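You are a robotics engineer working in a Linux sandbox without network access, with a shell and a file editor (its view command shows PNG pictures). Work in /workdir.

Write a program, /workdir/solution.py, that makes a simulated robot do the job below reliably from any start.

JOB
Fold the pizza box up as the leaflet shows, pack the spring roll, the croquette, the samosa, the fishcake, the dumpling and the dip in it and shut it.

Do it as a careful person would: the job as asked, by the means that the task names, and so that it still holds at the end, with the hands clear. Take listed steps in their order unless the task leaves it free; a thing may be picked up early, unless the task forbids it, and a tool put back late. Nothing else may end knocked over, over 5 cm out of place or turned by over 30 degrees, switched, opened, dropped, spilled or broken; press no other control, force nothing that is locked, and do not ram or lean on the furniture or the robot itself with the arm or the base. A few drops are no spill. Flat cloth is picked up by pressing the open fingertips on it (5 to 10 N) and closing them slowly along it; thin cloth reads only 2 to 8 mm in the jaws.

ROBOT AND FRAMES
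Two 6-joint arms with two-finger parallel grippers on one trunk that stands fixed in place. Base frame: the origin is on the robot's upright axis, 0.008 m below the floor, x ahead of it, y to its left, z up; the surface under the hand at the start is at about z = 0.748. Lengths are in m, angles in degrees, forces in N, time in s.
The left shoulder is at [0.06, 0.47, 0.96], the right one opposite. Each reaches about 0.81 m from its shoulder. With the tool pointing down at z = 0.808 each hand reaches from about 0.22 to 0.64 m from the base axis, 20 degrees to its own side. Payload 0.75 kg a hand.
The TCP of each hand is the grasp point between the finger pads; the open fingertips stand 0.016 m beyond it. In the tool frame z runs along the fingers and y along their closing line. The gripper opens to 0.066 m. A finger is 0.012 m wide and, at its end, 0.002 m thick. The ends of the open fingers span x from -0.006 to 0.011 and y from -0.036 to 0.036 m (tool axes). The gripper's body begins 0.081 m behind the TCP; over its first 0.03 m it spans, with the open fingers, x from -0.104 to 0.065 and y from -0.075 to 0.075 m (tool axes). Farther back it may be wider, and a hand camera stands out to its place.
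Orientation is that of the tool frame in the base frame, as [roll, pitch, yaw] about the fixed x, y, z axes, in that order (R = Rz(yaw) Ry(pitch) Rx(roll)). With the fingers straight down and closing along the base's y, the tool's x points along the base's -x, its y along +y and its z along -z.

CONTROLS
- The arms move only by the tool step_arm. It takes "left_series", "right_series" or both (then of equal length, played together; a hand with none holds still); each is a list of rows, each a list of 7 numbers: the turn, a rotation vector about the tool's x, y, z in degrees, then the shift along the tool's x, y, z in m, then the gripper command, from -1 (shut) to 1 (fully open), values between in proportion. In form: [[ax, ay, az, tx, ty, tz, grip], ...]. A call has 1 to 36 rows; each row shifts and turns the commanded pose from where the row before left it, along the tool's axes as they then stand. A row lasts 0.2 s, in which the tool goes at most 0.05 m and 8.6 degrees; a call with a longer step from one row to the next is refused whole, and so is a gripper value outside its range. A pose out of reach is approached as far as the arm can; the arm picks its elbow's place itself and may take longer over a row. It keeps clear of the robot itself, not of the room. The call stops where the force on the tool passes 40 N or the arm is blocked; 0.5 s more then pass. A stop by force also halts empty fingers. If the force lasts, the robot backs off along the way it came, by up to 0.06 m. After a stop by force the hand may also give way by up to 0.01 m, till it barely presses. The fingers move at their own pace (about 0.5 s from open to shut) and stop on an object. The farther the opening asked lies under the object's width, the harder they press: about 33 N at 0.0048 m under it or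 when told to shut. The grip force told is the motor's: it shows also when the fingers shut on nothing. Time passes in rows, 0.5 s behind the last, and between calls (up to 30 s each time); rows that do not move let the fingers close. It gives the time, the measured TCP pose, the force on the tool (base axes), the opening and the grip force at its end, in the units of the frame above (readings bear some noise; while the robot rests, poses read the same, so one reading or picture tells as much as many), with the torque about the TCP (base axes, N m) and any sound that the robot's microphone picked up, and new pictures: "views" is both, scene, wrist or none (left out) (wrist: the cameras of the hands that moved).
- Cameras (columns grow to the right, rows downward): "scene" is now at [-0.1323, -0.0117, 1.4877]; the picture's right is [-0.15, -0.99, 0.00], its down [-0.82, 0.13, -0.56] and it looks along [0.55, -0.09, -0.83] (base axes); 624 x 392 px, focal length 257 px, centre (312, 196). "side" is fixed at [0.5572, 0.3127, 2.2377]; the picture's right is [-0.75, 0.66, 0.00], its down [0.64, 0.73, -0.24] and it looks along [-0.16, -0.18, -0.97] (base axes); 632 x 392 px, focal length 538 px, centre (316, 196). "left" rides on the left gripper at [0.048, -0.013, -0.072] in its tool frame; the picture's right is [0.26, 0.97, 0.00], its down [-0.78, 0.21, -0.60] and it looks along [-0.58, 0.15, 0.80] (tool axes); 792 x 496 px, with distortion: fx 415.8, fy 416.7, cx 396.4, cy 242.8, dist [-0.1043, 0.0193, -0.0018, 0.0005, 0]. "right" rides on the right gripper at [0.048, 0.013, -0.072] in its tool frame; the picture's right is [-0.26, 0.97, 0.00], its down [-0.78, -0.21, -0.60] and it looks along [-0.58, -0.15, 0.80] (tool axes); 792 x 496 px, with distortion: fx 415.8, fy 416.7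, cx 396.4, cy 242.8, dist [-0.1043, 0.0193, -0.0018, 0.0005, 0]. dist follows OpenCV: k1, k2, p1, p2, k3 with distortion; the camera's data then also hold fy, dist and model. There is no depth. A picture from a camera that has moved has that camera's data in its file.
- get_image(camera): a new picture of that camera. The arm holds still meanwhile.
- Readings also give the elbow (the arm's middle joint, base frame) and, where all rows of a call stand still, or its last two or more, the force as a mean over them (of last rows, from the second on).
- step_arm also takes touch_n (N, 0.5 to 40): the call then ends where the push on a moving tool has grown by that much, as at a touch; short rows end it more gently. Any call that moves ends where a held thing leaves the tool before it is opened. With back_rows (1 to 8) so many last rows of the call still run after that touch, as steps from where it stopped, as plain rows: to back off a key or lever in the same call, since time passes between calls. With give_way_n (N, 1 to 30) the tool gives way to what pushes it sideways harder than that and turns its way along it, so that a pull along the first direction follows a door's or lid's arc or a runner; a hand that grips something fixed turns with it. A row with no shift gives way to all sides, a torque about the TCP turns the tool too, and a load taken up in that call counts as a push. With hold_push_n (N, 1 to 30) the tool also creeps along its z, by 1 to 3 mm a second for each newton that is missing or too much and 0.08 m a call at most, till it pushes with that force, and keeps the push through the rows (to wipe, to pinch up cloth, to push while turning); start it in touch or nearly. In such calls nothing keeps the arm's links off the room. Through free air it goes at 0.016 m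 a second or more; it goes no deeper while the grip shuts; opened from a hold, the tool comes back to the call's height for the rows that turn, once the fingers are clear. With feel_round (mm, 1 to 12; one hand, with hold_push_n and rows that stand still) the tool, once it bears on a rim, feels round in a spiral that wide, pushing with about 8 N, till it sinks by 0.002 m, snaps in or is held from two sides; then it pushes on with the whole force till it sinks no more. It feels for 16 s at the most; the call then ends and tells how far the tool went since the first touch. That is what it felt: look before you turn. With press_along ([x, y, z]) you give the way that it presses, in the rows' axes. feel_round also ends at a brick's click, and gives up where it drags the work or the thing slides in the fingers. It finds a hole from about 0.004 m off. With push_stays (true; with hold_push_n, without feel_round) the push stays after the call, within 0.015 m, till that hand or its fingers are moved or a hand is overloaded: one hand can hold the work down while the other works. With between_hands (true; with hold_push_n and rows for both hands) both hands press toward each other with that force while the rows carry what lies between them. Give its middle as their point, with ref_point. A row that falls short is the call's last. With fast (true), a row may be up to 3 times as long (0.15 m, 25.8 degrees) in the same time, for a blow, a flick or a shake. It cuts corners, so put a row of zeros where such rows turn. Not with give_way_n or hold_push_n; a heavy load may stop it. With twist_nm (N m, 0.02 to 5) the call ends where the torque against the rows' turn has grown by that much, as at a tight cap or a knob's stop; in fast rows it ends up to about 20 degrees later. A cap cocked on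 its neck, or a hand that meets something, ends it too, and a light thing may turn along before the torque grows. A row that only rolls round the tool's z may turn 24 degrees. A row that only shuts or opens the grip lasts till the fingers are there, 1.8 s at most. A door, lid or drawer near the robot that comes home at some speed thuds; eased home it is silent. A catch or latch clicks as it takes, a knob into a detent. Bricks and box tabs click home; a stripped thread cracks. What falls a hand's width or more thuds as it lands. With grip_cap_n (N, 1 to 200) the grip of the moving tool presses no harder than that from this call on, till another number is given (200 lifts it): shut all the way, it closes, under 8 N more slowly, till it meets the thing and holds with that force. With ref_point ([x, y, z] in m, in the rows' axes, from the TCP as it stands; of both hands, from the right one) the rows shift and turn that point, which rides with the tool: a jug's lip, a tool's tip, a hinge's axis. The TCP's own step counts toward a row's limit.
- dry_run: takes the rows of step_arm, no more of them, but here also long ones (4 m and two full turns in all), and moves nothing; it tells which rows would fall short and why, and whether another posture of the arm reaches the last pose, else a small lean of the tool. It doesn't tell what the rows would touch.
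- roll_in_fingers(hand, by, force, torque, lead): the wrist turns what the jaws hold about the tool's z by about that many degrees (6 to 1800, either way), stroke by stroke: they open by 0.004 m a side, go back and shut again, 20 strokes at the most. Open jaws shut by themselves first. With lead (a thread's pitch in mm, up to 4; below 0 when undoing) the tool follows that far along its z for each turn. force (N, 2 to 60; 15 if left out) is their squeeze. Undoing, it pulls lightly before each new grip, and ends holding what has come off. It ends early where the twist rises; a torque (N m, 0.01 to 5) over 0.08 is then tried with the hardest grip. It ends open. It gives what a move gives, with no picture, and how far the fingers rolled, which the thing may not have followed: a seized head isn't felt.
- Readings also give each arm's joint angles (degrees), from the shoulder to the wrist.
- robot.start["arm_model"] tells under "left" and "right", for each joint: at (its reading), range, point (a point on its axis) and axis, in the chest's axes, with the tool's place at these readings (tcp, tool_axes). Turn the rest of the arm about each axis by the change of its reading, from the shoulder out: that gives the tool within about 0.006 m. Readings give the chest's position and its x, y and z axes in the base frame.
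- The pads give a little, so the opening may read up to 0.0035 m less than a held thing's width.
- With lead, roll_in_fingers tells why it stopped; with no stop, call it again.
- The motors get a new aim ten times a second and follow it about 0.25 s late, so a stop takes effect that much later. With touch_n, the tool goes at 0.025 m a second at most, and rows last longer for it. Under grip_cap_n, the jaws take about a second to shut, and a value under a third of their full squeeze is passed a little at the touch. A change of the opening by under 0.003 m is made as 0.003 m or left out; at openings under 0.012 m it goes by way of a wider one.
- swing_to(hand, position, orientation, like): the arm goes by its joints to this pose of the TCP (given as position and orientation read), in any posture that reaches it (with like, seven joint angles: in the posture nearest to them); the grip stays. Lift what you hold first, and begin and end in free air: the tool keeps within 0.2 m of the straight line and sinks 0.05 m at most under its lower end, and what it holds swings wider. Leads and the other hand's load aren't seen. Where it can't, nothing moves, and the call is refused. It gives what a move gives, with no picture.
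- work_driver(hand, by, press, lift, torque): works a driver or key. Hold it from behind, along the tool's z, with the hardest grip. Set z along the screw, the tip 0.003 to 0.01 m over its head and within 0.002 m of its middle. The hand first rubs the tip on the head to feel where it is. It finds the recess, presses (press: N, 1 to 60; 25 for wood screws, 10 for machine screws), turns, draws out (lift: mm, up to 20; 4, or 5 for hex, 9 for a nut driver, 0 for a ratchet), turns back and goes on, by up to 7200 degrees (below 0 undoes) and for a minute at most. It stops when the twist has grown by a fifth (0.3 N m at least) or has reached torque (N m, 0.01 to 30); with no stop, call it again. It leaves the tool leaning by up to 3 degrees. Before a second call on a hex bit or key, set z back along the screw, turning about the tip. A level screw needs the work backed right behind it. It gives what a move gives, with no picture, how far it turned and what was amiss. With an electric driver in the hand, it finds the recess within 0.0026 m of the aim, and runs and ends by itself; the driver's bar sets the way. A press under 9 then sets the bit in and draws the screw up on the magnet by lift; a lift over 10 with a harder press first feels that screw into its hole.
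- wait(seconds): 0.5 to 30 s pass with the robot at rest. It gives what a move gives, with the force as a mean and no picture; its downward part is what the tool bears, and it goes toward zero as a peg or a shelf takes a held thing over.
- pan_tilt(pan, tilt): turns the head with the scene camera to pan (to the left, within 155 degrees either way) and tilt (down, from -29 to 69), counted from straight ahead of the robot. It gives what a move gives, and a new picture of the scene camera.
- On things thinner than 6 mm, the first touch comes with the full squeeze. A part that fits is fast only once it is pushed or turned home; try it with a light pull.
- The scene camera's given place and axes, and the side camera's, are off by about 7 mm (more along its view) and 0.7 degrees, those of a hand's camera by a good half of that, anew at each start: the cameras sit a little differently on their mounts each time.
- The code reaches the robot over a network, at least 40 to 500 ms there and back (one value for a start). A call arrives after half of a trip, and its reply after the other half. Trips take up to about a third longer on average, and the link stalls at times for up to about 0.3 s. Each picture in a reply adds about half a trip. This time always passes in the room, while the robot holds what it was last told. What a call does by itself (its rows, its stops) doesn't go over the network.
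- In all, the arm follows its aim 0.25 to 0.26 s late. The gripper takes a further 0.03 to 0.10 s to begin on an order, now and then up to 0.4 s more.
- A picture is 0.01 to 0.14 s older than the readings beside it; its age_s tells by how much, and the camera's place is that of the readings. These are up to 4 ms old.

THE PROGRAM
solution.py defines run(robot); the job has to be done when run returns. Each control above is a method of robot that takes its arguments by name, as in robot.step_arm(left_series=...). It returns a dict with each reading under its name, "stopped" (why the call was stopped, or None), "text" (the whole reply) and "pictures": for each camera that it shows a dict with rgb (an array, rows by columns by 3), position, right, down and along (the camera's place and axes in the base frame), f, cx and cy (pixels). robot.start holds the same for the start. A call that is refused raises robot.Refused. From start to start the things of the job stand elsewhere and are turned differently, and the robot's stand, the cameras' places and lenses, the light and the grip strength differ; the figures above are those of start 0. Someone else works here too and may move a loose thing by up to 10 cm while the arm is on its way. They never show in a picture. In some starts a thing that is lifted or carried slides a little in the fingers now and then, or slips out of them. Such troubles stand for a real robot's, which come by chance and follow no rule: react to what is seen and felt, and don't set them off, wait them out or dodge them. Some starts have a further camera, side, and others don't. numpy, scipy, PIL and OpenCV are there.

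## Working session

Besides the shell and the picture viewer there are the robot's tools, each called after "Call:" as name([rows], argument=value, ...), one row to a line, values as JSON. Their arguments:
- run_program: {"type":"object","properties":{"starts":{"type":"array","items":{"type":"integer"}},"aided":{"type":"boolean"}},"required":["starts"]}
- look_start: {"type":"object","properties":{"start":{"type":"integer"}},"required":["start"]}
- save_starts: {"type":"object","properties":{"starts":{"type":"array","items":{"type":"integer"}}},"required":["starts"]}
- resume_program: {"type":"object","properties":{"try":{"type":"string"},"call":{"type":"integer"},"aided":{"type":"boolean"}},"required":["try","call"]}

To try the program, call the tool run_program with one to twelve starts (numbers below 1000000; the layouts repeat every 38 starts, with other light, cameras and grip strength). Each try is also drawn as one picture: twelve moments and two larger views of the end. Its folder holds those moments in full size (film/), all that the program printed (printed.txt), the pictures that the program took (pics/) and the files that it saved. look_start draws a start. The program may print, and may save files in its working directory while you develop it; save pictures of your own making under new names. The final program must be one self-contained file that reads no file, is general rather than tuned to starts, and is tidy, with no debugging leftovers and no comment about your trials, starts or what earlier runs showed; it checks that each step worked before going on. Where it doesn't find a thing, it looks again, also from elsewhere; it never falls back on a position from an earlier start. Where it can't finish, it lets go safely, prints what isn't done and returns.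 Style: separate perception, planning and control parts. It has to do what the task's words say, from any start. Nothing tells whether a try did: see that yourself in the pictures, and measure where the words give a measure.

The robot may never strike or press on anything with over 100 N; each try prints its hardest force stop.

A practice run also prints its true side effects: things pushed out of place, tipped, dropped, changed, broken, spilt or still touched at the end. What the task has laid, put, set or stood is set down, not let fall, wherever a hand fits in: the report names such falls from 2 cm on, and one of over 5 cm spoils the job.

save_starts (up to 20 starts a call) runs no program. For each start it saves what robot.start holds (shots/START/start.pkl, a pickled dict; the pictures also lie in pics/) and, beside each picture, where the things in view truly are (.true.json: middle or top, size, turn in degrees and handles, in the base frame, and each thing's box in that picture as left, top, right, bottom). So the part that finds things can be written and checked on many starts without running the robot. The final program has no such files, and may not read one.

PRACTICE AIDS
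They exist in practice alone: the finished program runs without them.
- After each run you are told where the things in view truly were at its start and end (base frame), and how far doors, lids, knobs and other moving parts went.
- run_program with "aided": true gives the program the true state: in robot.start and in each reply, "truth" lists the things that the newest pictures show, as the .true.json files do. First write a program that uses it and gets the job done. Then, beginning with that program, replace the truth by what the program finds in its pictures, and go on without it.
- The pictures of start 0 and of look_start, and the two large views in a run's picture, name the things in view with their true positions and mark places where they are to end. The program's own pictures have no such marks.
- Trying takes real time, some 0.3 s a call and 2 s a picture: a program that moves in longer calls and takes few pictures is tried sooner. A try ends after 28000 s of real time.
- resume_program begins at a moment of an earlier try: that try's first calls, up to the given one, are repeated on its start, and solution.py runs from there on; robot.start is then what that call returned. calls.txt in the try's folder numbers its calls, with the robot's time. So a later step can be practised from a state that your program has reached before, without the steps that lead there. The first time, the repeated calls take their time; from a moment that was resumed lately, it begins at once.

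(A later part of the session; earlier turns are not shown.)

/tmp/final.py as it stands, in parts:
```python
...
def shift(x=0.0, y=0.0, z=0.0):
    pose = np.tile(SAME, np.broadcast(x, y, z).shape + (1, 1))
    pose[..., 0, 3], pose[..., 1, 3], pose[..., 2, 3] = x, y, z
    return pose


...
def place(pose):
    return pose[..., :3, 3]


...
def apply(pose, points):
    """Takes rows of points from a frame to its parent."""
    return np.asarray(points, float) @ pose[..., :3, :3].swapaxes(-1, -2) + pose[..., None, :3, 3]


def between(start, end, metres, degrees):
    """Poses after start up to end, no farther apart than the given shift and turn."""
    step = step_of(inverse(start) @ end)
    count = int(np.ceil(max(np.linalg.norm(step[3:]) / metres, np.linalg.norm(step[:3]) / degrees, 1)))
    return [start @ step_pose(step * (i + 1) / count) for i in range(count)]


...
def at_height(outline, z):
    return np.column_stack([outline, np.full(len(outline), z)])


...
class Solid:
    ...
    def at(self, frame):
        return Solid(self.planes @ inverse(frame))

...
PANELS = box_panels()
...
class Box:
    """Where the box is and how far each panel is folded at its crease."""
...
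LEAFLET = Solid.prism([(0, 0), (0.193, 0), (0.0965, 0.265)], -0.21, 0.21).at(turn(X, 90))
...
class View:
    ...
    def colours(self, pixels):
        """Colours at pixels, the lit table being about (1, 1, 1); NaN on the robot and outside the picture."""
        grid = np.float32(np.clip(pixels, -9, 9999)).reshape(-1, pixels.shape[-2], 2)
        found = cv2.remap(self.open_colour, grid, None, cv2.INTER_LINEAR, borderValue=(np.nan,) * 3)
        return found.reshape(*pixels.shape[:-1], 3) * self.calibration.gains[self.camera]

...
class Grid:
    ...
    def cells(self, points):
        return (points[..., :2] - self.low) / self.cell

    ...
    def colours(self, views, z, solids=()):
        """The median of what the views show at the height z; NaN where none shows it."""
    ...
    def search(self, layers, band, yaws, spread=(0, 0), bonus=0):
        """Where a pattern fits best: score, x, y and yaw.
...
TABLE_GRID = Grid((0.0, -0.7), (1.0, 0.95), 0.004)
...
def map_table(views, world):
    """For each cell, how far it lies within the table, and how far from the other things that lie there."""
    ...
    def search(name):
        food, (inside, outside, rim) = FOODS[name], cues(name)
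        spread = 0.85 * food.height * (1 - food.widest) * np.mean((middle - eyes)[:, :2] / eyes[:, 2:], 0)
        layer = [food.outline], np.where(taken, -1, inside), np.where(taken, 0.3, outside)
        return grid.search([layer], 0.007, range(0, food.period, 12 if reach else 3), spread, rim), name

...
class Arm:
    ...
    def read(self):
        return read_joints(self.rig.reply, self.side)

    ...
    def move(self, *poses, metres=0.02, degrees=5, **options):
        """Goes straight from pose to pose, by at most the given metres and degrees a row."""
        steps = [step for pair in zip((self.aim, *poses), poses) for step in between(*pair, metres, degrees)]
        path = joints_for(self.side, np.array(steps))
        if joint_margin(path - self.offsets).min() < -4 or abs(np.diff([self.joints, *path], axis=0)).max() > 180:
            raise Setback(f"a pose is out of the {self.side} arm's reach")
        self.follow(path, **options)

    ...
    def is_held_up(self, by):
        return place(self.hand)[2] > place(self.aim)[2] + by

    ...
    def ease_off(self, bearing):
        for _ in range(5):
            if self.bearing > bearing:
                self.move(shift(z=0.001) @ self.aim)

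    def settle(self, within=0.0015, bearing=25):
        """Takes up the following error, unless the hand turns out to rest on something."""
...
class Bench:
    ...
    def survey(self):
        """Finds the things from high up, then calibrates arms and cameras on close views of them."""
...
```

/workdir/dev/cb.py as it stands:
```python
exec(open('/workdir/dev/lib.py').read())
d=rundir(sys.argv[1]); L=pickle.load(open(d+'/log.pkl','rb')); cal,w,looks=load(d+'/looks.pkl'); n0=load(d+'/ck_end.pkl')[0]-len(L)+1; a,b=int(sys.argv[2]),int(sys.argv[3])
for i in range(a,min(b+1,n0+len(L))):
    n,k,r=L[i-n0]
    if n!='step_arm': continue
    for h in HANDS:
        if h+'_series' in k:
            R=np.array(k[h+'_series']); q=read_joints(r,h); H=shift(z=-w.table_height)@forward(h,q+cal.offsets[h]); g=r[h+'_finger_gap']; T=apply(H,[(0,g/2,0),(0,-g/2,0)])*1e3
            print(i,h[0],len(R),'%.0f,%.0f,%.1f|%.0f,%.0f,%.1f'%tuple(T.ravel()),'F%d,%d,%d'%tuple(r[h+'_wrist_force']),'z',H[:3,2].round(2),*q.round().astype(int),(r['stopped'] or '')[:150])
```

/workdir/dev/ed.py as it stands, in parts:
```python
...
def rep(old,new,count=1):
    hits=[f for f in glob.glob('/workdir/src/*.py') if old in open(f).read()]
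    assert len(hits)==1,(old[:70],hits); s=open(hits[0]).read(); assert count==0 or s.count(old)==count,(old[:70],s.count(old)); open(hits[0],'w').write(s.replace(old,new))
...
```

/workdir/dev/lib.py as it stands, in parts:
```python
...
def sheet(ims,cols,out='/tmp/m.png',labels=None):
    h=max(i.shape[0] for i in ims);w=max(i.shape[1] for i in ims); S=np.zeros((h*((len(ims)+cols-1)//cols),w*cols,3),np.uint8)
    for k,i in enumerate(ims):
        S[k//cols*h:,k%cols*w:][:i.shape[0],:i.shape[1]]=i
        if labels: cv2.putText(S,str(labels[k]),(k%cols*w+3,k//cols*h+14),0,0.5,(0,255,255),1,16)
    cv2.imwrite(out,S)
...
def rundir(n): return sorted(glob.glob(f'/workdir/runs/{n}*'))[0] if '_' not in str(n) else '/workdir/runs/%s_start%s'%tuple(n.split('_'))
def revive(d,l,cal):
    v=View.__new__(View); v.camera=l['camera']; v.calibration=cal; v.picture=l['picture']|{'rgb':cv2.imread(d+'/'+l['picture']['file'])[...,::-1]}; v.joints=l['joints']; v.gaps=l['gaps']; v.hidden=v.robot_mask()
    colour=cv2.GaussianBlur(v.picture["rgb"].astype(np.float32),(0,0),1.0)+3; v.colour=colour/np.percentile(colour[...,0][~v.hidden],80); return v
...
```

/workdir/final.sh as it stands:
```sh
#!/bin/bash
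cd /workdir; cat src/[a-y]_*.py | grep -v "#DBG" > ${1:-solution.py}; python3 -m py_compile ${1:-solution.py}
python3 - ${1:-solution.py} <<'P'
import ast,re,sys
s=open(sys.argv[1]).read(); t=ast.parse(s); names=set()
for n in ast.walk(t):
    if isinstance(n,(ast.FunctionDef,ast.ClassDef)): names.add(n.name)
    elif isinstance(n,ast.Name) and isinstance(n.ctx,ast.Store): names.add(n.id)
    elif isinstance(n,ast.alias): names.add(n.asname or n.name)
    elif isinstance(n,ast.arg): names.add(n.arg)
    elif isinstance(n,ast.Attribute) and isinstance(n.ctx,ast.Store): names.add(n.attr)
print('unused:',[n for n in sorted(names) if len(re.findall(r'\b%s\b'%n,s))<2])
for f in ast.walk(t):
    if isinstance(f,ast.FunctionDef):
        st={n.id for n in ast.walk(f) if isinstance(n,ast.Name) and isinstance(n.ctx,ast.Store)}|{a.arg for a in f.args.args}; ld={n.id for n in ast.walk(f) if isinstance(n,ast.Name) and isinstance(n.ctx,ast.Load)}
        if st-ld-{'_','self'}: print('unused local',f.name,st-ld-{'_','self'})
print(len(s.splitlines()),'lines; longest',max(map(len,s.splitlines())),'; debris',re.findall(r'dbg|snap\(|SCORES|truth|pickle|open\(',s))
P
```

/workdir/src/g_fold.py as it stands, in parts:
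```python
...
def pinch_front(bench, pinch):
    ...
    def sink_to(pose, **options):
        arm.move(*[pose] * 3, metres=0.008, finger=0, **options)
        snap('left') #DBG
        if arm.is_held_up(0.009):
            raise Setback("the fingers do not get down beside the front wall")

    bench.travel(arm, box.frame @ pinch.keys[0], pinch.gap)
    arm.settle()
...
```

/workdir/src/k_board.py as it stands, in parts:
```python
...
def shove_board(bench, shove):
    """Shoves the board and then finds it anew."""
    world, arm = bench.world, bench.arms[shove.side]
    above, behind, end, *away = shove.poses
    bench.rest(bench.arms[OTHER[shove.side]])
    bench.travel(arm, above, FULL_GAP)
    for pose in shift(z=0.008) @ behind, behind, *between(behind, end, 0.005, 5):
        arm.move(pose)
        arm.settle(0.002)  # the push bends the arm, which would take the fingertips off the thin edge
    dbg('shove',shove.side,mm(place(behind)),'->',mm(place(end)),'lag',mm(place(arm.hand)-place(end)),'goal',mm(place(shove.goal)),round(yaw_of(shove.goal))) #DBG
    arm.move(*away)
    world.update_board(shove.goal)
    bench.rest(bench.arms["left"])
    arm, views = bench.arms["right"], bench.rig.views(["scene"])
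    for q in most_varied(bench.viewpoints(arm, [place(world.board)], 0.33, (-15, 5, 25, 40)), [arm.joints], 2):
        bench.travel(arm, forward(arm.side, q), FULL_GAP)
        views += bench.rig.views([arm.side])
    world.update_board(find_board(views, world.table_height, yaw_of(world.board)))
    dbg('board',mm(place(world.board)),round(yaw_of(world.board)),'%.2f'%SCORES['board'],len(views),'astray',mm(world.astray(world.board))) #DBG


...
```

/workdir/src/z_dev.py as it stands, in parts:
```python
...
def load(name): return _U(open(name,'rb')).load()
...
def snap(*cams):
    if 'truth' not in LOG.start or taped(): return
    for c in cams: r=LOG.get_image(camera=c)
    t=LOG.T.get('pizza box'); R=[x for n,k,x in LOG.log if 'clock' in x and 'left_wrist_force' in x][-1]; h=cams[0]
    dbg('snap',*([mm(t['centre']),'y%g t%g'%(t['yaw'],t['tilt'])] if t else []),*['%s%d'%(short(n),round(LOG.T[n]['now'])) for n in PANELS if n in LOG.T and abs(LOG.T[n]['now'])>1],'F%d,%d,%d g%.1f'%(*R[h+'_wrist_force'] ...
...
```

```bash
cd /workdir; cat dev/tm.py; cat dev/lib.py | head -40; sed -n 136,146p src/c_see.py
```

```text
exec(open('/workdir/dev/lib.py').read())
ims=[];lab=[]
for d in sorted(glob.glob('/workdir/runs/088_start*')):
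    n,b=load(d+'/ck_0.pkl'); V=[revive(d,l,b.rig.calibration) for l in load(d+'/survey.pkl')][:8]; w=b.world
    old=w.table_map.copy(); w.table_map=map_table(V,w)
    im=np.uint8(np.dstack([w.table_map[0]>0,w.table_map[1]>0,old[0]>0])*200).copy(); P=lambda F,o:[np.int32(TABLE_GRID.cells(apply(F,at_height(o,0)))[:,::-1])]
    cv2.polylines(im,P(w.board,BOARD_OUTLINE),True,(150,80,30)); cv2.polylines(im,P(w.leaflet,rectangle(.0965,.21)+(.0965,0)),True,(0,200,255))
    for n,F in zip(PANELS,w.box.frames): cv2.polylines(im,P(F,PANELS[n].outline),True,(0,0,0))
    ims.append(cv2.resize(im[::-1,::-1],None,fx=.75,fy=.75,interpolation=cv2.INTER_AREA)); lab.append(d[-2:])
sheet(ims,4,labels=lab)
import pickle,json,glob,sys,time,os
for f in sorted(glob.glob('/workdir/src/[a-y]_*.py')): exec(compile(open(f).read(),f,'exec'))
np.set_printoptions(precision=3,suppress=True,linewidth=200)
def things(s):
    T={}
    for f in glob.glob(f'/workdir/shots/{s}/pics/*.true.json'):
        for t in json.load(open(f))['things']: T[t['name']]=t
    return T
def overlay(view,world,eye=None,names=PARTS,scale=1.0):
    eye=view.eye if eye is None else eye; im=np.clip(view.colour[...,::-1]*view.calibration.gains[view.camera][::-1]*190,0,255).astype(np.uint8).copy(); im[view.hidden,0]=110
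    e=match_edges(view,eye,world,names,0.002,3); uv=view.project(moved(part_frames(world)[e.parts],e.points),eye); im=cv2.resize(im,None,fx=scale,fy=scale,interpolation=cv2.INTER_AREA)
    for p,w in zip((uv+0.5)*scale-0.5,e.weights): cv2.circle(im,np.int32(p*16).tolist(),20,(0,0,255) if w==0 else (0,255,0) if w==1 else (255,255,0),-1,16,4)
    return im
def sheet(ims,cols,out='/tmp/m.png',labels=None):
    h=max(i.shape[0] for i in ims);w=max(i.shape[1] for i in ims); S=np.zeros((h*((len(ims)+cols-1)//cols),w*cols,3),np.uint8)
    for k,i in enumerate(ims):
        S[k//cols*h:,k%cols*w:][:i.shape[0],:i.shape[1]]=i
        if labels: cv2.putText(S,str(labels[k]),(k%cols*w+3,k//cols*h+14),0,0.5,(0,255,255),1,16)
    cv2.imwrite(out,S)
exec(compile(open('/workdir/src/z_dev.py').read(),'/workdir/src/z_dev.py','exec'))
def rundir(n): return sorted(glob.glob(f'/workdir/runs/{n}*'))[0] if '_' not in str(n) else '/workdir/runs/%s_start%s'%tuple(n.split('_'))
def revive(d,l,cal):
    v=View.__new__(View); v.camera=l['camera']; v.calibration=cal; v.picture=l['picture']|{'rgb':cv2.imread(d+'/'+l['picture']['file'])[...,::-1]}; v.joints=l['joints']; v.gaps=l['gaps']; v.hidden=v.robot_mask()
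    colour=cv2.GaussianBlur(v.picture["rgb"].astype(np.float32),(0,0),1.0)+3; v.colour=colour/np.percentile(colour[...,0][~v.hidden],80); return v
def offline_world(s):
    f,b,l,m,foods=pickle.load(open('/workdir/dev/worlds.pkl','rb'))[s]; w=World(Box(f),b,l); w.table_map=m; w.foods=foods; return w
def plan_pic(w,boxes,k=0.75):
    im=np.uint8(np.dstack([w.table_map[0]>0,w.table_map[1]>0,w.table_map[0]>0])*200).copy(); P=lambda F,o:[np.int32(TABLE_GRID.cells(apply(F,at_height(o,0)))[:,::-1])]
    im[:45]//=2; cv2.fillPoly(im,P(w.board,BOARD_OUTLINE),(150,80,30)); cv2.fillPoly(im,P(w.leaflet,rectangle(.0965,.21)+(.0965,0)),(0,200,255))
    for n,F in w.foods.items(): cv2.fillPoly(im,P(F,FOODS[n].outline),(255,255,255))
    for b,c in zip(boxes,[(0,0,0),(0,0,255),(255,0,0),(255,0,255),(0,120,0),(0,120,120)]*3):
        for n,F in zip(PANELS,b.frames): cv2.polylines(im,P(F,PANELS[n].outline),True,c)
    return cv2.resize(im[::-1,::-1][30:,40:340],None,fx=k,fy=k,interpolation=cv2.INTER_AREA)
        order = np.argsort(layers.sum(-1, keepdims=True), 0)
        middle = np.take_along_axis(order, np.isfinite(layers[..., :1]).sum(0, keepdims=True) // 2, 0)
        return np.take_along_axis(layers, middle, 0)[0]

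    def search(self, layers, band, yaws, spread=(0, 0), bonus=0):
        """Where a pattern fits best: score, x, y and yaw.

        Each layer gives outlines, a map of what belongs inside them and one of what belongs in a band round them.
        Seen aslant, the top and the foot of a rounded thing stand off its outline by the spread.
        """
        size = max(np.linalg.norm(outline, axis=1).max() for outlines, _, _ in layers for outline in outlines)
```

```bash
cd /workdir; cat > dev/tm2.py <<'E'
exec(open('/workdir/dev/lib.py').read())
import re
ims=[];lab=[]
for r in sys.argv[1:]:
    d=rundir(r); n,b=load(d+'/ck_0.pkl'); V=[revive(d,l,b.rig.calibration) for l in load(d+'/survey.pkl')]; w=b.world
    C=TABLE_GRID.colours(V,w.table_height,[LEAFLET.at(w.leaflet)]); k=3
    im=cv2.resize(np.uint8(np.clip(np.nan_to_num(C[...,::-1])*170,0,255)),None,fx=k,fy=k)
    for m,c in (w.table_map[0]>0,(0,0,255)),(map_table(V,w)[0]>0,(0,255,0)):
        cs,_=cv2.findContours(cv2.resize(np.uint8(m),None,fx=k,fy=k),cv2.RETR_LIST,cv2.CHAIN_APPROX_NONE); cv2.drawContours(im,cs,-1,c,1)
    m=re.search(r'\[(\d+)\] ready r\[(-?0.068)',open(d+'/out.txt').read())
    if m:
        looks=load(d+'/looks.pkl')[2]; B=Box(*[l['result'] for l in looks if l['n']<=int(m[1]) and l['result']][-1])
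        for n,F in zip(PANELS,B.frames): cv2.polylines(im,[np.int32(k*TABLE_GRID.cells(apply(F,at_height(PANELS[n].outline,0)))[:,::-1])],True,(255,255,0))
    ims.append(im[::-1,::-1][60:,200:950]); lab.append(r)
if os.path.exists('/tmp/m.png'): os.remove('/tmp/m.png')
sheet(ims,min(len(ims),3),labels=lab)
E
OMP_NUM_THREADS=1 python dev/tm2.py 108_271 108_81
```

```text
(no output)
```

View /tmp/m.png

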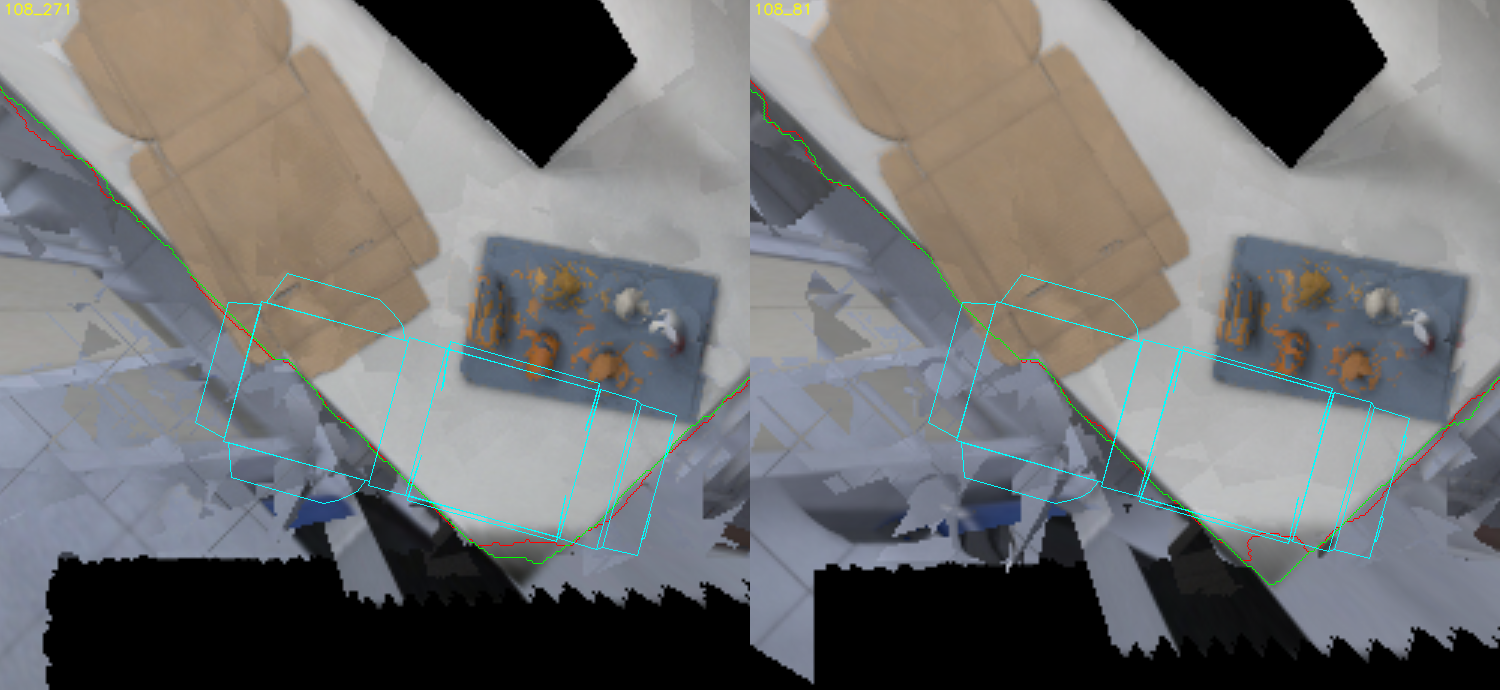

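```bash
cd /workdir; python dev/cb.py 108_91 1166 1180 | cut -c1-70; echo; python dev/cb.py 108_91 1204 1211 | cut -c1-70; echo; python dev/cb.py 108_91 1243 1252| cut -c1-70; echo; python dev/cb.py 108_91 1262 1292| cut -c1-70; grep -n "STOPPED\|shove\| board " runs/108_start281/out.txt | tail -8 | cut -c1-120
```

```text
1166 r 1 264,-200,5.1|308,-249,5.2 F-13,-12,14 z [-0.01 -0.01 -1.  ] 4
1167 r 1 266,-198,5.4|311,-247,5.3 F-12,-9,14 z [-0.01 -0.01 -1.  ] 47
1168 r 1 267,-198,5.2|312,-246,5.2 F-15,-13,18 z [-0.01 -0.01 -1.  ] 4
1169 r 1 272,-193,5.1|317,-242,5.1 F-11,-10,14 z [-0. -0. -1.] 47 25 1
1170 r 1 275,-191,5.0|320,-240,5.1 F-1,-1,2 z [ 0.01  0.01 -1.  ] 47 2
1171 r 1 274,-191,5.4|319,-239,5.2 F0,0,-2 z [ 0.01  0.01 -1.  ] 47 25
1172 r 1 272,-192,5.7|317,-240,5.7 F3,2,-3 z [ 0.01  0.01 -1.  ] 47 25
1173 r 1 274,-189,6.8|319,-238,6.9 F-11,-11,18 z [ 0. -0. -1.] 47 25 1
1174 r 1 274,-190,7.1|319,-238,6.8 F-7,-5,22 z [-0.  0. -1.] 47 25 121
1175 r 1 274,-190,7.1|319,-238,6.8 F-7,-3,22 z [-0.  0. -1.] 47 25 121
1176 r 1 275,-190,6.3|319,-238,6.3 F-8,-3,22 z [ 0.  0. -1.] 47 26 121
1177 r 1 275,-191,4.6|319,-239,4.8 F-6,-2,21 z [ 0.01  0.   -1.  ] 47 
1178 r 1 275,-191,4.6|319,-239,4.8 F-15,-11,25 z [-0.   -0.01 -1.  ] 4
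1179 r 1 275,-191,4.6|319,-239,4.9 F-20,-15,30 z [-0.01 -0.02 -1.  ] 4
1180 r 1 275,-191,5.0|319,-239,5.2 F0,0,5 z [-0.02 -0.02 -1.  ] 47 26 

1204 r 1 275,-190,5.3|319,-239,5.4 F-5,-4,4 z [-0. -0. -1.] 47 26 121 
1205 r 1 275,-190,5.2|319,-239,5.3 F-9,-8,10 z [-0.01 -0.01 -1.  ] 47 
1206 r 1 275,-190,5.4|319,-239,5.4 F-9,-8,14 z [-0.01 -0.01 -1.  ] 47 
1207 r 1 275,-190,5.4|319,-239,5.3 F-9,-7,13 z [-0.01 -0.01 -1.  ] 47 
1208 r 1 277,-189,5.0|321,-237,5.0 F-10,-6,17 z [-0. -0. -1.] 47 26 12
1209 r 1 277,-189,5.0|321,-237,5.0 F-16,-13,20 z [-0.01 -0.01 -1.  ] 4
1210 r 1 277,-189,5.1|322,-237,5.1 F-18,-16,24 z [-0.01 -0.01 -1.  ] 4
1211 r 1 280,-185,5.2|324,-234,5.1 F0,0,0 z [-0.01 -0.01 -1.  ] 47 27 

1243 r 1 291,-176,5.4|336,-224,5.5 F-10,-8,9 z [ 0. -0. -1.] 46 28 116
1244 r 1 295,-173,5.9|340,-221,6.2 F-10,-9,11 z [-0.   -0.01 -1.  ] 46
1245 r 1 299,-169,6.2|344,-217,6.5 F-11,-7,10 z [ 0. -0. -1.] 46 29 11
1246 r 1 302,-166,6.4|347,-214,6.7 F-12,-10,12 z [-0.   -0.01 -1.  ] 4
1247 r 1 305,-163,6.7|350,-211,6.9 F-12,-9,13 z [-0.   -0.01 -1.  ] 46
1248 r 1 308,-160,7.0|353,-208,7.2 F-12,-10,14 z [-0.   -0.01 -1.  ] 4
1249 r 1 308,-160,7.0|353,-208,7.2 F-13,-11,17 z [-0.   -0.01 -1.  ] 4
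1250 r 1 308,-160,7.0|353,-208,7.2 F-10,-9,21 z [-0.   -0.01 -1.  ] 46
1251 r 1 308,-160,7.0|353,-208,7.1 F-9,-9,25 z [-0. -0. -1.] 46 31 110
1252 r 1 308,-160,7.0|353,-208,7.2 F0,0,3 z [-0.01 -0.01 -1.  ] 46 31 

1264 r 20 251,-208,80.2|296,-256,79.8 F0,0,1 z [ 0.01  0.02 -1.  ] 48 
1265 r 4 249,-212,13.0|294,-261,13.3 F0,1,2 z [ 0.01  0.   -1.  ] 48 2
1266 r 1 249,-212,5.5|294,-261,5.9 F0,0,1 z [ 0.01  0.   -1.  ] 48 22 
1267 r 1 253,-208,5.5|298,-257,5.9 F-1,-3,1 z [ 0.01 -0.   -1.  ] 48 2
1268 r 1 254,-212,4.9|299,-260,4.9 F0,1,1 z [ 0. -0. -1.] 47 23 128 0 
1269 r 1 257,-208,5.4|302,-257,5.5 F-2,-1,1 z [ 0. -0. -1.] 47 23 127 
1270 r 1 261,-204,5.6|306,-253,5.7 F-2,-2,1 z [ 0.  0. -1.] 47 24 126 
1271 r 1 265,-202,5.9|309,-250,6.0 F-3,-2,2 z [ 0.  0. -1.] 47 24 125 
1272 r 1 268,-199,6.0|313,-248,6.1 F-2,-2,1 z [ 0.  0. -1.] 47 24 124 
1273 r 1 267,-198,5.1|312,-247,5.1 F-2,-2,2 z [ 0.  0. -1.] 47 25 124 
1274 r 1 271,-194,5.3|315,-242,5.1 F-2,-2,1 z [ 0.  0. -1.] 47 25 122 
1275 r 1 274,-191,5.0|319,-239,4.8 F-2,-1,2 z [ 0.  0. -1.] 47 26 121 
1276 r 1 277,-187,4.8|322,-236,4.6 F-3,-3,1 z [ 0.  0. -1.] 47 26 120 
1277 r 1 280,-184,4.5|325,-232,4.3 F-3,-2,2 z [ 0.  0. -1.] 47 27 119 
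1278 r 1 283,-181,5.0|328,-229,4.9 F-2,-3,1 z [ 0.  0. -1.] 47 27 118 
1279 r 1 287,-177,5.3|332,-225,5.2 F-2,-2,1 z [ 0.  0. -1.] 47 28 117 
1280 r 1 291,-175,5.0|336,-223,4.9 F-3,-2,2 z [ 0.  0. -1.] 46 28 116 
1281 r 1 294,-171,5.4|339,-219,5.3 F0,0,1 z [-0.  0. -1.] 46 29 115 0 
1282 r 1 298,-168,5.7|343,-216,5.6 F-3,-2,3 z [ 0.  0. -1.] 46 29 114 
1283 r 1 302,-165,5.7|347,-213,5.6 F-2,-2,1 z [ 0.  0. -1.] 46 30 112 
1284 r 1 305,-161,5.5|350,-209,5.4 F-3,-2,1 z [ 0.  0. -1.] 46 30 111 
1285 r 1 307,-160,4.8|352,-208,4.8 F-5,-4,4 z [-0. -0. -1.] 46 31 110 
1286 r 1 307,-160,5.0|352,-208,5.0 F-9,-8,7 z [-0.01 -0.01 -1.  ] 46 3
1287 r 1 310,-157,5.5|355,-206,5.6 F-11,-9,10 z [-0.01 -0.01 -1.  ] 46
1288 r 1 310,-157,5.6|355,-206,5.7 F-7,-6,11 z [-0.01 -0.01 -1.  ] 46 
1289 r 1 310,-157,5.6|355,-205,5.6 F-5,-5,15 z [-0.01 -0.01 -1.  ] 46 
1290 r 1 310,-157,5.6|355,-206,5.6 F-6,-6,19 z [-0. -0. -1.] 46 31 109
1291 r 1 314,-153,5.5|359,-202,5.6 F-7,-7,8 z [-0. -0. -1.] 46 32 108 
1292 r 1 318,-150,5.5|362,-198,5.4 F-12,-11,13 z [ 0.  0. -1.] 46 32 1
90:[627] STOPPED stopped in row 1 (left hand): the held thing left the tool; the commanded pose is now the measured one
91:[629] STOPPED stopped in row 4 (left hand): the held thing left the tool; the commanded pose is now the measured one
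92:[633] STOPPED stopped in row 3 (left hand): the held thing left the tool; the commanded pose is now the measured one
170:[1014] STOPPED stopped in row 3 (right hand): the held thing left the tool; the commanded pose is now the measured o
176:[1092] STOPPED stopped in row 1 (right hand): the force on the tool passed its limit at 40 N (the readings are from 
177:[1092] EXC [('put_board_back', 2814), ('shove_board', 2788), ('settle', 1969), ('stay', 1941), ('follow', 1896)] Set
179:[1137] shove right 268 -238 746 -> 344 -174 746 lag 0 0 2 goal 421 -110 741 40
180:[1147] board 428 -112 741 40 0.82 3 astray 8
```

```bash
cd /workdir; cat > /tmp/q2.py <<'E'
exec(open('/workdir/dev/lib.py').read())
import re
for d in sorted(glob.glob('/workdir/runs/108_start*')):
    t=open(d+'/out.txt').read(); ms=list(re.finditer(r'\[(\d+)\] shove (\w+) (\S+ \S+).*?-> (\S+ \S+)',t))
    if not ms: continue
    L=pickle.load(open(d+'/log.pkl','rb')); n0=load(d+'/ck_end.pkl')[0]-len(L)+1
    for m in ms:
        i=int(m[1]); h=m[2]; o=[]
        while len(L[i-n0][1].get(h+'_series',[0]*9))<=4: o.append(round(L[i-n0][2][h+'_wrist_force'][2])); i-=1
        print(d[-8:],m[1],h,m[3],'->',m[4],*o[::-1])
E
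python /tmp/q2.py
```

```text
start271 136 right 370 -49 -> 458 -95 2 -3 2 1 -3 0 3 6 6 4 4 2 3 1 4 2 -3 -4 0 5 6 -1 -2 1 5 7 7 9 8 6 8 1 -4 -3 2 2 1 2 4 0 -4 -3 -2 5 10 15 14 15 10 15 15 14 10 12 9 6 10 8 10 10 2 -1 -4 4 10 -1 -3 -4 1 3 -2 -4
start281 105 right 508 -37 -> 435 -97 2 -1 4 -2 -3 0 5 -1 -4 -4 -4 -5 4 4 6 -4 -3 -3 6 -2 0 1 -1 4 -1 7 10 1 0 1 2 0 0 2 0 1 12 2 2 1 2
start281 1137 right 268 -238 -> 344 -174 2 0 2 1 1 2 2 1 1 2 2 2 1 2 2 0 -1 1 2 2 2 1 2 4 6 12 11 9 8 6 9 14 18
_start81 154 right 370 -49 -> 458 -95 1 2 -4 1 2 -3 -1 1 4 5 8 8 7 14 6 7 10 15 13 9 10 15 16 16 4 4 7 8 9 4 11 10 12 14 10 9 9 15 8 9 6 10 6 6 6 1 -4 -3 -2 2 3 -3 1 2 -4 -1 1 2 -4 -3 -3 -2 4 8 8 10 14 8 5 9 10 6 8 8 8 10 13 8 3 1 0 -2 3 1 -4 -4 2 5 -3 -4
_start81 1257 right 663 -195 -> 602 -164 3 -5 -4 3 4 -4 -3 -5 5 -4 2 5 6 6 -3 -3 11 11 12 1 13 12 12 12 -1 7 12 13 15 0 13 15 12 14 0 13 14 15 13 0 12 15 14 14 0 11 12 14 13 1 13 13 15 16 1 10 16 15 19 1 11 13 14 13 0 10 14 14 15
_start81 1319 right 532 -306 -> 528 -269 2 2 2 2 -2 -3 -1 2 8 6 6 5 1 4 7 8 7 3 2 1 -4 -4 1 7 -1 -3 1 3 5 4 -2 -2 5
_start91 113 right 508 -38 -> 435 -99 2 0 -1 -2 1 1 -3 4 -2 -3 -3 4 -4 -3 7 7 8 -4 -2 3 8 8 -3 0 6 7 11 -4 -3 8 7 11 0 12 12 11 11 3 2 2 2 2 3 3 4 3 2 2 4
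_start91 1292 right 272 -238 -> 341 -174 2 1 1 2 2 2 2 2 2 1 2 1 2 1 2 2 1 3 2 2 4 7 10 12 16 19 9 14
_start96 80 left 334 66 -> 363 31 2 1 2 6 5 1 7 7 6 5 6 7 5 7 7
```

```bash
cd /workdir; cat dev/ed.py; python - <<'E'
exec(open('dev/ed.py').read())
rep('''    for pose in shift(z=0.008) @ behind, behind, *between(behind, end, 0.005, 5):
        arm.move(pose)
        arm.settle(0.002)  # the push bends the arm, which would take the fingertips off the thin edge
''','''    lift = 0
    for pose in shift(z=0.008) @ behind, behind, *between(behind, end, 0.005, 5):
        arm.move(shift(z=lift) @ pose)
        arm.settle(0.002, 13)  # the push bends the arm, which would take the fingertips off the thin edge
        arm.ease_off(13)
        lift = max(place(arm.aim)[2] - place(pose)[2] - 0.0005, 0)  # fingertips that meet the table only skim it
''')
rep('''        snap('left') #DBG
        if arm.is_held_up(0.009):
''','''        snap('left') #DBG
        if arm.is_held_up(0.009):  # it may be no more than the joints' friction
            arm.settle(0.005, 10)
        if arm.is_held_up(0.009):
''')
E
git diff --no-index --stat old/src_108 src | tail -5; grep -n "ease_off" src/*.py; cat src/y_run.py
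```

```text
import sys,glob
def rep(old,new,count=1):
    hits=[f for f in glob.glob('/workdir/src/*.py') if old in open(f).read()]
    assert len(hits)==1,(old[:70],hits); s=open(hits[0]).read(); assert count==0 or s.count(old)==count,(old[:70],s.count(old)); open(hits[0],'w').write(s.replace(old,new))
def span(a,b,new):
    hits=[f for f in glob.glob('/workdir/src/*.py') if a in open(f).read()]
    assert len(hits)==1,(a,hits); s=open(hits[0]).read(); assert s.count(a)==1,a; i=s.index(a); j=s.index(b,i+len(a)) if b else len(s); open(hits[0],'w').write(s[:i]+new+s[j:])
src/e_arm.py:191:    def ease_off(self, bearing):
src/i_food.py:59:        arm.ease_off(LIGHT_TOUCH)
src/k_board.py:15:        arm.ease_off(13)
# ===========================================================================
# Control: the whole job
# ===========================================================================

STEPS = [("find the things", Bench.survey), ("see that there is room to work", make_room),
         ("fold the sides up", fold_sides), ("fold the ears in", fold_ears), ("roll the front wall over", fold_front),
         ("raise the back wall", raise_back_wall), ("fold the wings in", fold_wings), ("fold the lid flap in", fold_flap),
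         ("bring the box to the board", bring_box_near), *[(f"pack the {name}", partial(pack, name=name)) for name in FOODS],
         ("shut the box", shut_box), ("see that the board is in its place", put_board_back)]


def see_through(bench, text, step):
    """Does a step; after a setback the hands let go, look again and try anew. Tells whether the step got done."""
    for looker in None, *HANDS * 4:
        try:
            if step is Bench.survey:
                bench.rest_arms()
            elif looker:
                bench.stand_back(bench.arms[looker])
            step(bench)
            return True
        except (Setback, ValueError) as setback:
            print(f"Trying to {text}: {setback}")
            exc(setback) #DBG
            bench.let_go()
    return False


def run(robot):
    bench = Bench(robot)
    steps = list(STEPS)
    while steps and see_through(bench, *steps[0]):
        steps.pop(0)
    with suppress(Setback):
        bench.rest_arms()
    print("Not done: " + "; ".join(text for text, _ in steps) if steps else "The box is folded, packed and shut.")bash: git: command not found
```

```bash
cd /workdir; ./final.sh; cp -r src old/src_109; cp solution.py old/solution_final_109.py; head -30 solution.py
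```

```text
unused: []
2818 lines; longest 133 ; debris []
"""Folds a flat pizza box blank, packs six foods in it and shuts it.

The parts, in this order: geometry, models of the robot and the things,
perception, planning, and control (one arm, then the job).
"""

import re
from collections import namedtuple
from contextlib import suppress
from copy import copy
from functools import cache, cached_property, partial, reduce
from itertools import combinations, product

import cv2
import numpy as np
from scipy.ndimage import distance_transform_edt, label, map_coordinates
from scipy.optimize import least_squares
from scipy.signal import fftconvolve
from scipy.sparse.csgraph import shortest_path
from scipy.spatial import ConvexHull
from scipy.spatial.distance import cdist
from scipy.spatial.transform import Rotation


class Setback(Exception):
    """Something could not be found, planned or done."""


# ===========================================================================
# Geometry (metres and degrees; poses are 4 x 4 matrices or stacks of them)
```

Call:
run_program(starts=[469,470,471,472,473,474,475,476,477,478,479,480])

```text
start 469: the program ran to its end; ended at 2294 s after 1046 calls; force stops 0; side effects: none; picture: runs/109_start469/film.png
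truly, at the start (base frame, m): pizza box middle [0.451, 0.31, 0.749], turned 5.0 degrees; spring roll middle [0.571, -0.121, 0.77], turned 77.0 degrees; pizza box inside top [0.451, 0.311, 0.751], turned 5.0 degrees; croquette middle [0.517, -0.063, 0.771], turned 68.0 degrees; samosa middle [0.478, -0.141, 0.768], turned 83.0 degrees; fishcake middle [0.442, -0.036, 0.767], turned 73.0 degrees; dumpling middle [0.403, -0.113, 0.771], turned 65.0 degrees; dip middle [0.347, -0.055, 0.773], turned 88.0 degrees; pizza box left front ear middle [0.336, 0.167, 0.749], turned to -0.0 degrees (shut 90.0, open 0.0); pizza box front wall middle [0.462, 0.178, 0.749], turned to -0.0 degrees (shut 90.0, open 0.0); pizza box wall top middle [0.465, 0.149, 0.749], turned to -0.0 degrees (shut 90.0, open 0.0); pizza box left side middle [0.324, 0.299, 0.749], turned to 0.0 degrees (shut 90.0, open 0.0); pizza box inner wall middle [0.467, 0.121, 0.749], turned to 0.0 degrees (shut 90.0, open 0.0); pizza box right front ear middle [0.589, 0.188, 0.749], turned to -0.0 degrees (shut 90.0, open 0.0); chopping board middle [0.457, -0.087, 0.753], turned 73.0 degrees; pizza box right side middle [0.578, 0.32, 0.749], turned to 0.0 degrees (shut 90.0, open 0.0)
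truly, at the end (base frame, m): pizza box middle [0.363, 0.175, 0.749], turned -4.0 degrees; spring roll middle [0.315, 0.211, 0.763], turned -94.0 degrees; croquette middle [0.418, 0.189, 0.764], turned 86.0 degrees; samosa middle [0.369, 0.233, 0.761], turned -7.0 degrees; fishcake middle [0.362, 0.172, 0.76], turned 70.0 degrees; dumpling middle [0.4, 0.132, 0.764], turned 34.0 degrees; dip middle [0.325, 0.13, 0.766], turned 84.0 degrees; pizza box left back ear middle [0.298, 0.283, 0.775], turned to 89.6 degrees (shut 90.0, open 0.0); pizza box back wall middle [0.371, 0.281, 0.775], turned to 89.0 degrees (shut 90.0, open 0.0); pizza box right back ear middle [0.444, 0.272, 0.775], turned to 90.9 degrees (shut 90.0, open 0.0); pizza box lid middle [0.364, 0.181, 0.797], turned to 92.9 degrees (shut 90.0, open 0.0); pizza box left lid wing middle [0.268, 0.185, 0.777], turned to 93.3 degrees (shut 90.0, open 0.0); pizza box left side middle [0.262, 0.182, 0.775], turned to 90.2 degrees (shut 90.0, open 0.0); pizza box right lid wing middle [0.459, 0.171, 0.777], turned to 92.7 degrees (shut 90.0, open 0.0); pizza box right side middle [0.465, 0.167, 0.775], turned to 89.5 degrees (shut 90.0, open 0.0); pizza box wall top middle [0.356, 0.071, 0.8], turned to 89.5 degrees (shut 90.0, open 0.0)
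truly, parts that move: pizza box left front ear turns from 90 (shut) to 0 (open) degrees: -0 at the start, -5.4 to 158.5 on the way, 89.6 at the end; pizza box front wall turns from 90 (shut) to 0 (open) degrees: -0 at the start, -2.4 to 91.3 on the way, 89.4 at the end; pizza box wall top turns from 90 (shut) to 0 (open) degrees: -0 at the start, -0.1 to 98.5 on the way, 89.5 at the end; pizza box left side turns from 90 (shut) to 0 (open) degrees: 0 at the start, 0 to 138 on the way, 90.2 at the end; pizza box inner wall turns from 90 (shut) to 0 (open) degrees: 0 at the start, 0 to 108.9 on the way, 89.7 at the end; pizza box right front ear turns from 90 (shut) to 0 (open) degrees: -0 at the start, -13.3 to 155.9 on the way, 89.6 at the end; pizza box right side turns from 90 (shut) to 0 (open) degrees: 0 at the start, 0 to 141.4 on the way, 89.5 at the end; pizza box left back ear turns from 90 (shut) to 0 (open) degrees: 0 at the start, -5.5 to 156.3 on the way, 89.6 at the end
The box is folded, packed and shut.

start 470: the program ran to its end; ended at 1860 s after 1001 calls; force stops 1, the hardest at 40 N; side effects: none; picture: runs/109_start470/film.png
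truly, at the start (base frame, m): pizza box middle [0.355, 0.228, 0.737], turned 7.0 degrees; spring roll middle [0.263, -0.109, 0.758], turned -90.0 degrees; pizza box inside top [0.354, 0.23, 0.739], turned 7.0 degrees; croquette middle [0.328, -0.154, 0.759], turned -99.0 degrees; samosa middle [0.349, -0.069, 0.756], turned -84.0 degrees; fishcake middle [0.407, -0.164, 0.755], turned -94.0 degrees; dumpling middle [0.429, -0.081, 0.759], turned -102.0 degrees; dip middle [0.495, -0.126, 0.761], turned -79.0 degrees; chopping board middle [0.381, -0.117, 0.741], turned -94.0 degrees; pizza box front wall middle [0.37, 0.096, 0.737], turned to -0.0 degrees (shut 90.0, open 0.0); pizza box wall top middle [0.373, 0.068, 0.737], turned to -0.0 degrees (shut 90.0, open 0.0); pizza box right side middle [0.481, 0.242, 0.737], turned to 0.0 degrees (shut 90.0, open 0.0); pizza box right front ear middle [0.496, 0.111, 0.737], turned to -0.0 degrees (shut 90.0, open 0.0); pizza box inner wall middle [0.376, 0.04, 0.737], turned to 0.0 degrees (shut 90.0, open 0.0); pizza box left side middle [0.228, 0.213, 0.737], turned to 0.0 degrees (shut 90.0, open 0.0); pizza box left front ear middle [0.244, 0.082, 0.737], turned to -0.0 degrees (shut 90.0, open 0.0)
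truly, at the end (base frame, m): pizza box middle [0.346, 0.156, 0.737], turned -1.0 degrees; spring roll middle [0.293, 0.192, 0.751], turned -96.0 degrees; pizza box inside top [0.346, 0.157, 0.739], turned -1.0 degrees; croquette middle [0.402, 0.178, 0.752], turned -90.0 degrees; samosa middle [0.353, 0.219, 0.749], turned -61.0 degrees; fishcake middle [0.345, 0.152, 0.748], turned -95.0 degrees; dumpling middle [0.382, 0.117, 0.752], turned -133.0 degrees; dip middle [0.307, 0.111, 0.754], turned -81.0 degrees; pizza box left back ear middle [0.274, 0.259, 0.763], turned to 90.6 degrees (shut 90.0, open 0.0); pizza box back wall middle [0.347, 0.263, 0.763], turned to 88.4 degrees (shut 90.0, open 0.0); pizza box right back ear middle [0.42, 0.258, 0.763], turned to 90.5 degrees (shut 90.0, open 0.0); pizza box lid middle [0.346, 0.162, 0.785], turned to 93.5 degrees (shut 90.0, open 0.0); pizza box left lid wing middle [0.25, 0.16, 0.765], turned to 93.1 degrees (shut 90.0, open 0.0); pizza box left side middle [0.244, 0.157, 0.763], turned to 90.2 degrees (shut 90.0, open 0.0); pizza box right lid wing middle [0.442, 0.158, 0.765], turned to 92.4 degrees (shut 90.0, open 0.0); pizza box right side middle [0.448, 0.155, 0.763], turned to 89.5 degrees (shut 90.0, open 0.0)
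truly, parts that move: pizza box front wall turns from 90 (shut) to 0 (open) degrees: -0 at the start, -1.3 to 91.3 on the way, 89.4 at the end; pizza box wall top turns from 90 (shut) to 0 (open) degrees: -0 at the start, -0.1 to 97.5 on the way, 89.1 at the end; pizza box right side turns from 90 (shut) to 0 (open) degrees: 0 at the start, -0.1 to 141.8 on the way, 89.5 at the end; pizza box right front ear turns from 90 (shut) to 0 (open) degrees: -0 at the start, -12.3 to 157.4 on the way, 89.6 at the end; pizza box inner wall turns from 90 (shut) to 0 (open) degrees: 0 at the start, 0 to 107.1 on the way, 90.1 at the end; pizza box left side turns from 90 (shut) to 0 (open) degrees: 0 at the start, -0.1 to 137.8 on the way, 90.2 at the end; pizza box left front ear turns from 90 (shut) to 0 (open) degrees: -0 at the start, -5 to 157.7 on the way, 89.6 at the end; pizza box back wall turns from 90 (shut) to 0 (open) degrees: -0 at the start, -3.1 to 90.6 on the way, 88.4 at the end
Trying to fold the sides up: the left arm was stopped in row 2 (left hand): the force on the tool passed its limit at 40 N (the readings are from after the stop); the commanded pose is now the measured one
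The box is folded, packed and shut.

start 471: the program ran to its end; ended at 2360 s after 1198 calls; force stops 0; side effects: none; picture: runs/109_start471/film.png
truly, at the start (base frame, m): pizza box middle [0.626, 0.273, 0.744], turned -25.0 degrees; spring roll middle [0.344, -0.023, 0.764], turned -136.0 degrees; pizza box inside top [0.627, 0.275, 0.745], turned -25.0 degrees; croquette middle [0.357, -0.101, 0.765], turned -145.0 degrees; samosa middle [0.432, -0.057, 0.763], turned -130.0 degrees; fishcake middle [0.404, -0.166, 0.761], turned -140.0 degrees; dumpling middle [0.479, -0.123, 0.765], turned -148.0 degrees; dip middle [0.493, -0.202, 0.768], turned -125.0 degrees; pizza box left front ear middle [0.455, 0.206, 0.744], turned to -0.0 degrees (shut 90.0, open 0.0); pizza box inner wall middle [0.547, 0.101, 0.744], turned to 0.0 degrees (shut 90.0, open 0.0); pizza box wall top middle [0.558, 0.127, 0.744], turned to -0.0 degrees (shut 90.0, open 0.0); pizza box front wall middle [0.571, 0.153, 0.744], turned to -0.0 degrees (shut 90.0, open 0.0); chopping board middle [0.42, -0.114, 0.747], turned -140.0 degrees; pizza box left side middle [0.51, 0.327, 0.744], turned to 0.0 degrees (shut 90.0, open 0.0); pizza box right front ear middle [0.686, 0.1, 0.744], turned to -0.0 degrees (shut 90.0, open 0.0); pizza box left back ear middle [0.566, 0.446, 0.744], turned to 0.0 degrees (shut 90.0, open 0.0)
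truly, at the end (base frame, m): pizza box middle [0.49, 0.158, 0.744], turned -16.0 degrees; spring roll middle [0.447, 0.213, 0.757], turned 73.0 degrees; pizza box inside top [0.491, 0.159, 0.745], turned -16.0 degrees; croquette middle [0.546, 0.157, 0.758], turned -106.0 degrees; samosa middle [0.515, 0.216, 0.756], turned -75.0 degrees; fishcake middle [0.491, 0.155, 0.754], turned -156.0 degrees; dumpling middle [0.51, 0.1, 0.758], turned -164.0 degrees; dip middle [0.438, 0.121, 0.761], turned -111.0 degrees; pizza box left back ear middle [0.449, 0.278, 0.77], turned to 89.5 degrees (shut 90.0, open 0.0); pizza box left lid wing middle [0.399, 0.189, 0.771], turned to 93.5 degrees (shut 90.0, open 0.0); pizza box left side middle [0.393, 0.186, 0.77], turned to 89.7 degrees (shut 90.0, open 0.0); pizza box back wall middle [0.52, 0.261, 0.77], turned to 87.7 degrees (shut 90.0, open 0.0); pizza box lid middle [0.492, 0.165, 0.792], turned to 94.2 degrees (shut 90.0, open 0.0)
truly, parts that move: pizza box left front ear turns from 90 (shut) to 0 (open) degrees: -0 at the start, -5.8 to 157.2 on the way, 89.6 at the end; pizza box inner wall turns from 90 (shut) to 0 (open) degrees: 0 at the start, 0 to 109.1 on the way, 90 at the end; pizza box wall top turns from 90 (shut) to 0 (open) degrees: -0 at the start, -0.1 to 98.3 on the way, 89.2 at the end; pizza box front wall turns from 90 (shut) to 0 (open) degrees: -0 at the start, -1.9 to 91.3 on the way, 89.4 at the end; pizza box left side turns from 90 (shut) to 0 (open) degrees: 0 at the start, 0 to 138.2 on the way, 89.7 at the end; pizza box right front ear turns from 90 (shut) to 0 (open) degrees: -0 at the start, -8.3 to 154.1 on the way, 89.6 at the end; pizza box left back ear turns from 90 (shut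) to 0 (open) degrees: 0 at the start, -5.7 to 156.9 on the way, 89.5 at the end; pizza box left lid wing turns from 90 (shut) to 0 (open) degrees: 0 at the start, 0 to 160.9 on the way, 93.5 at the end
The box is folded, packed and shut.

start 472: the program ran to its end; ended at 1915 s after 974 calls; force stops 0; side effects: none; picture: runs/109_start472/film.png
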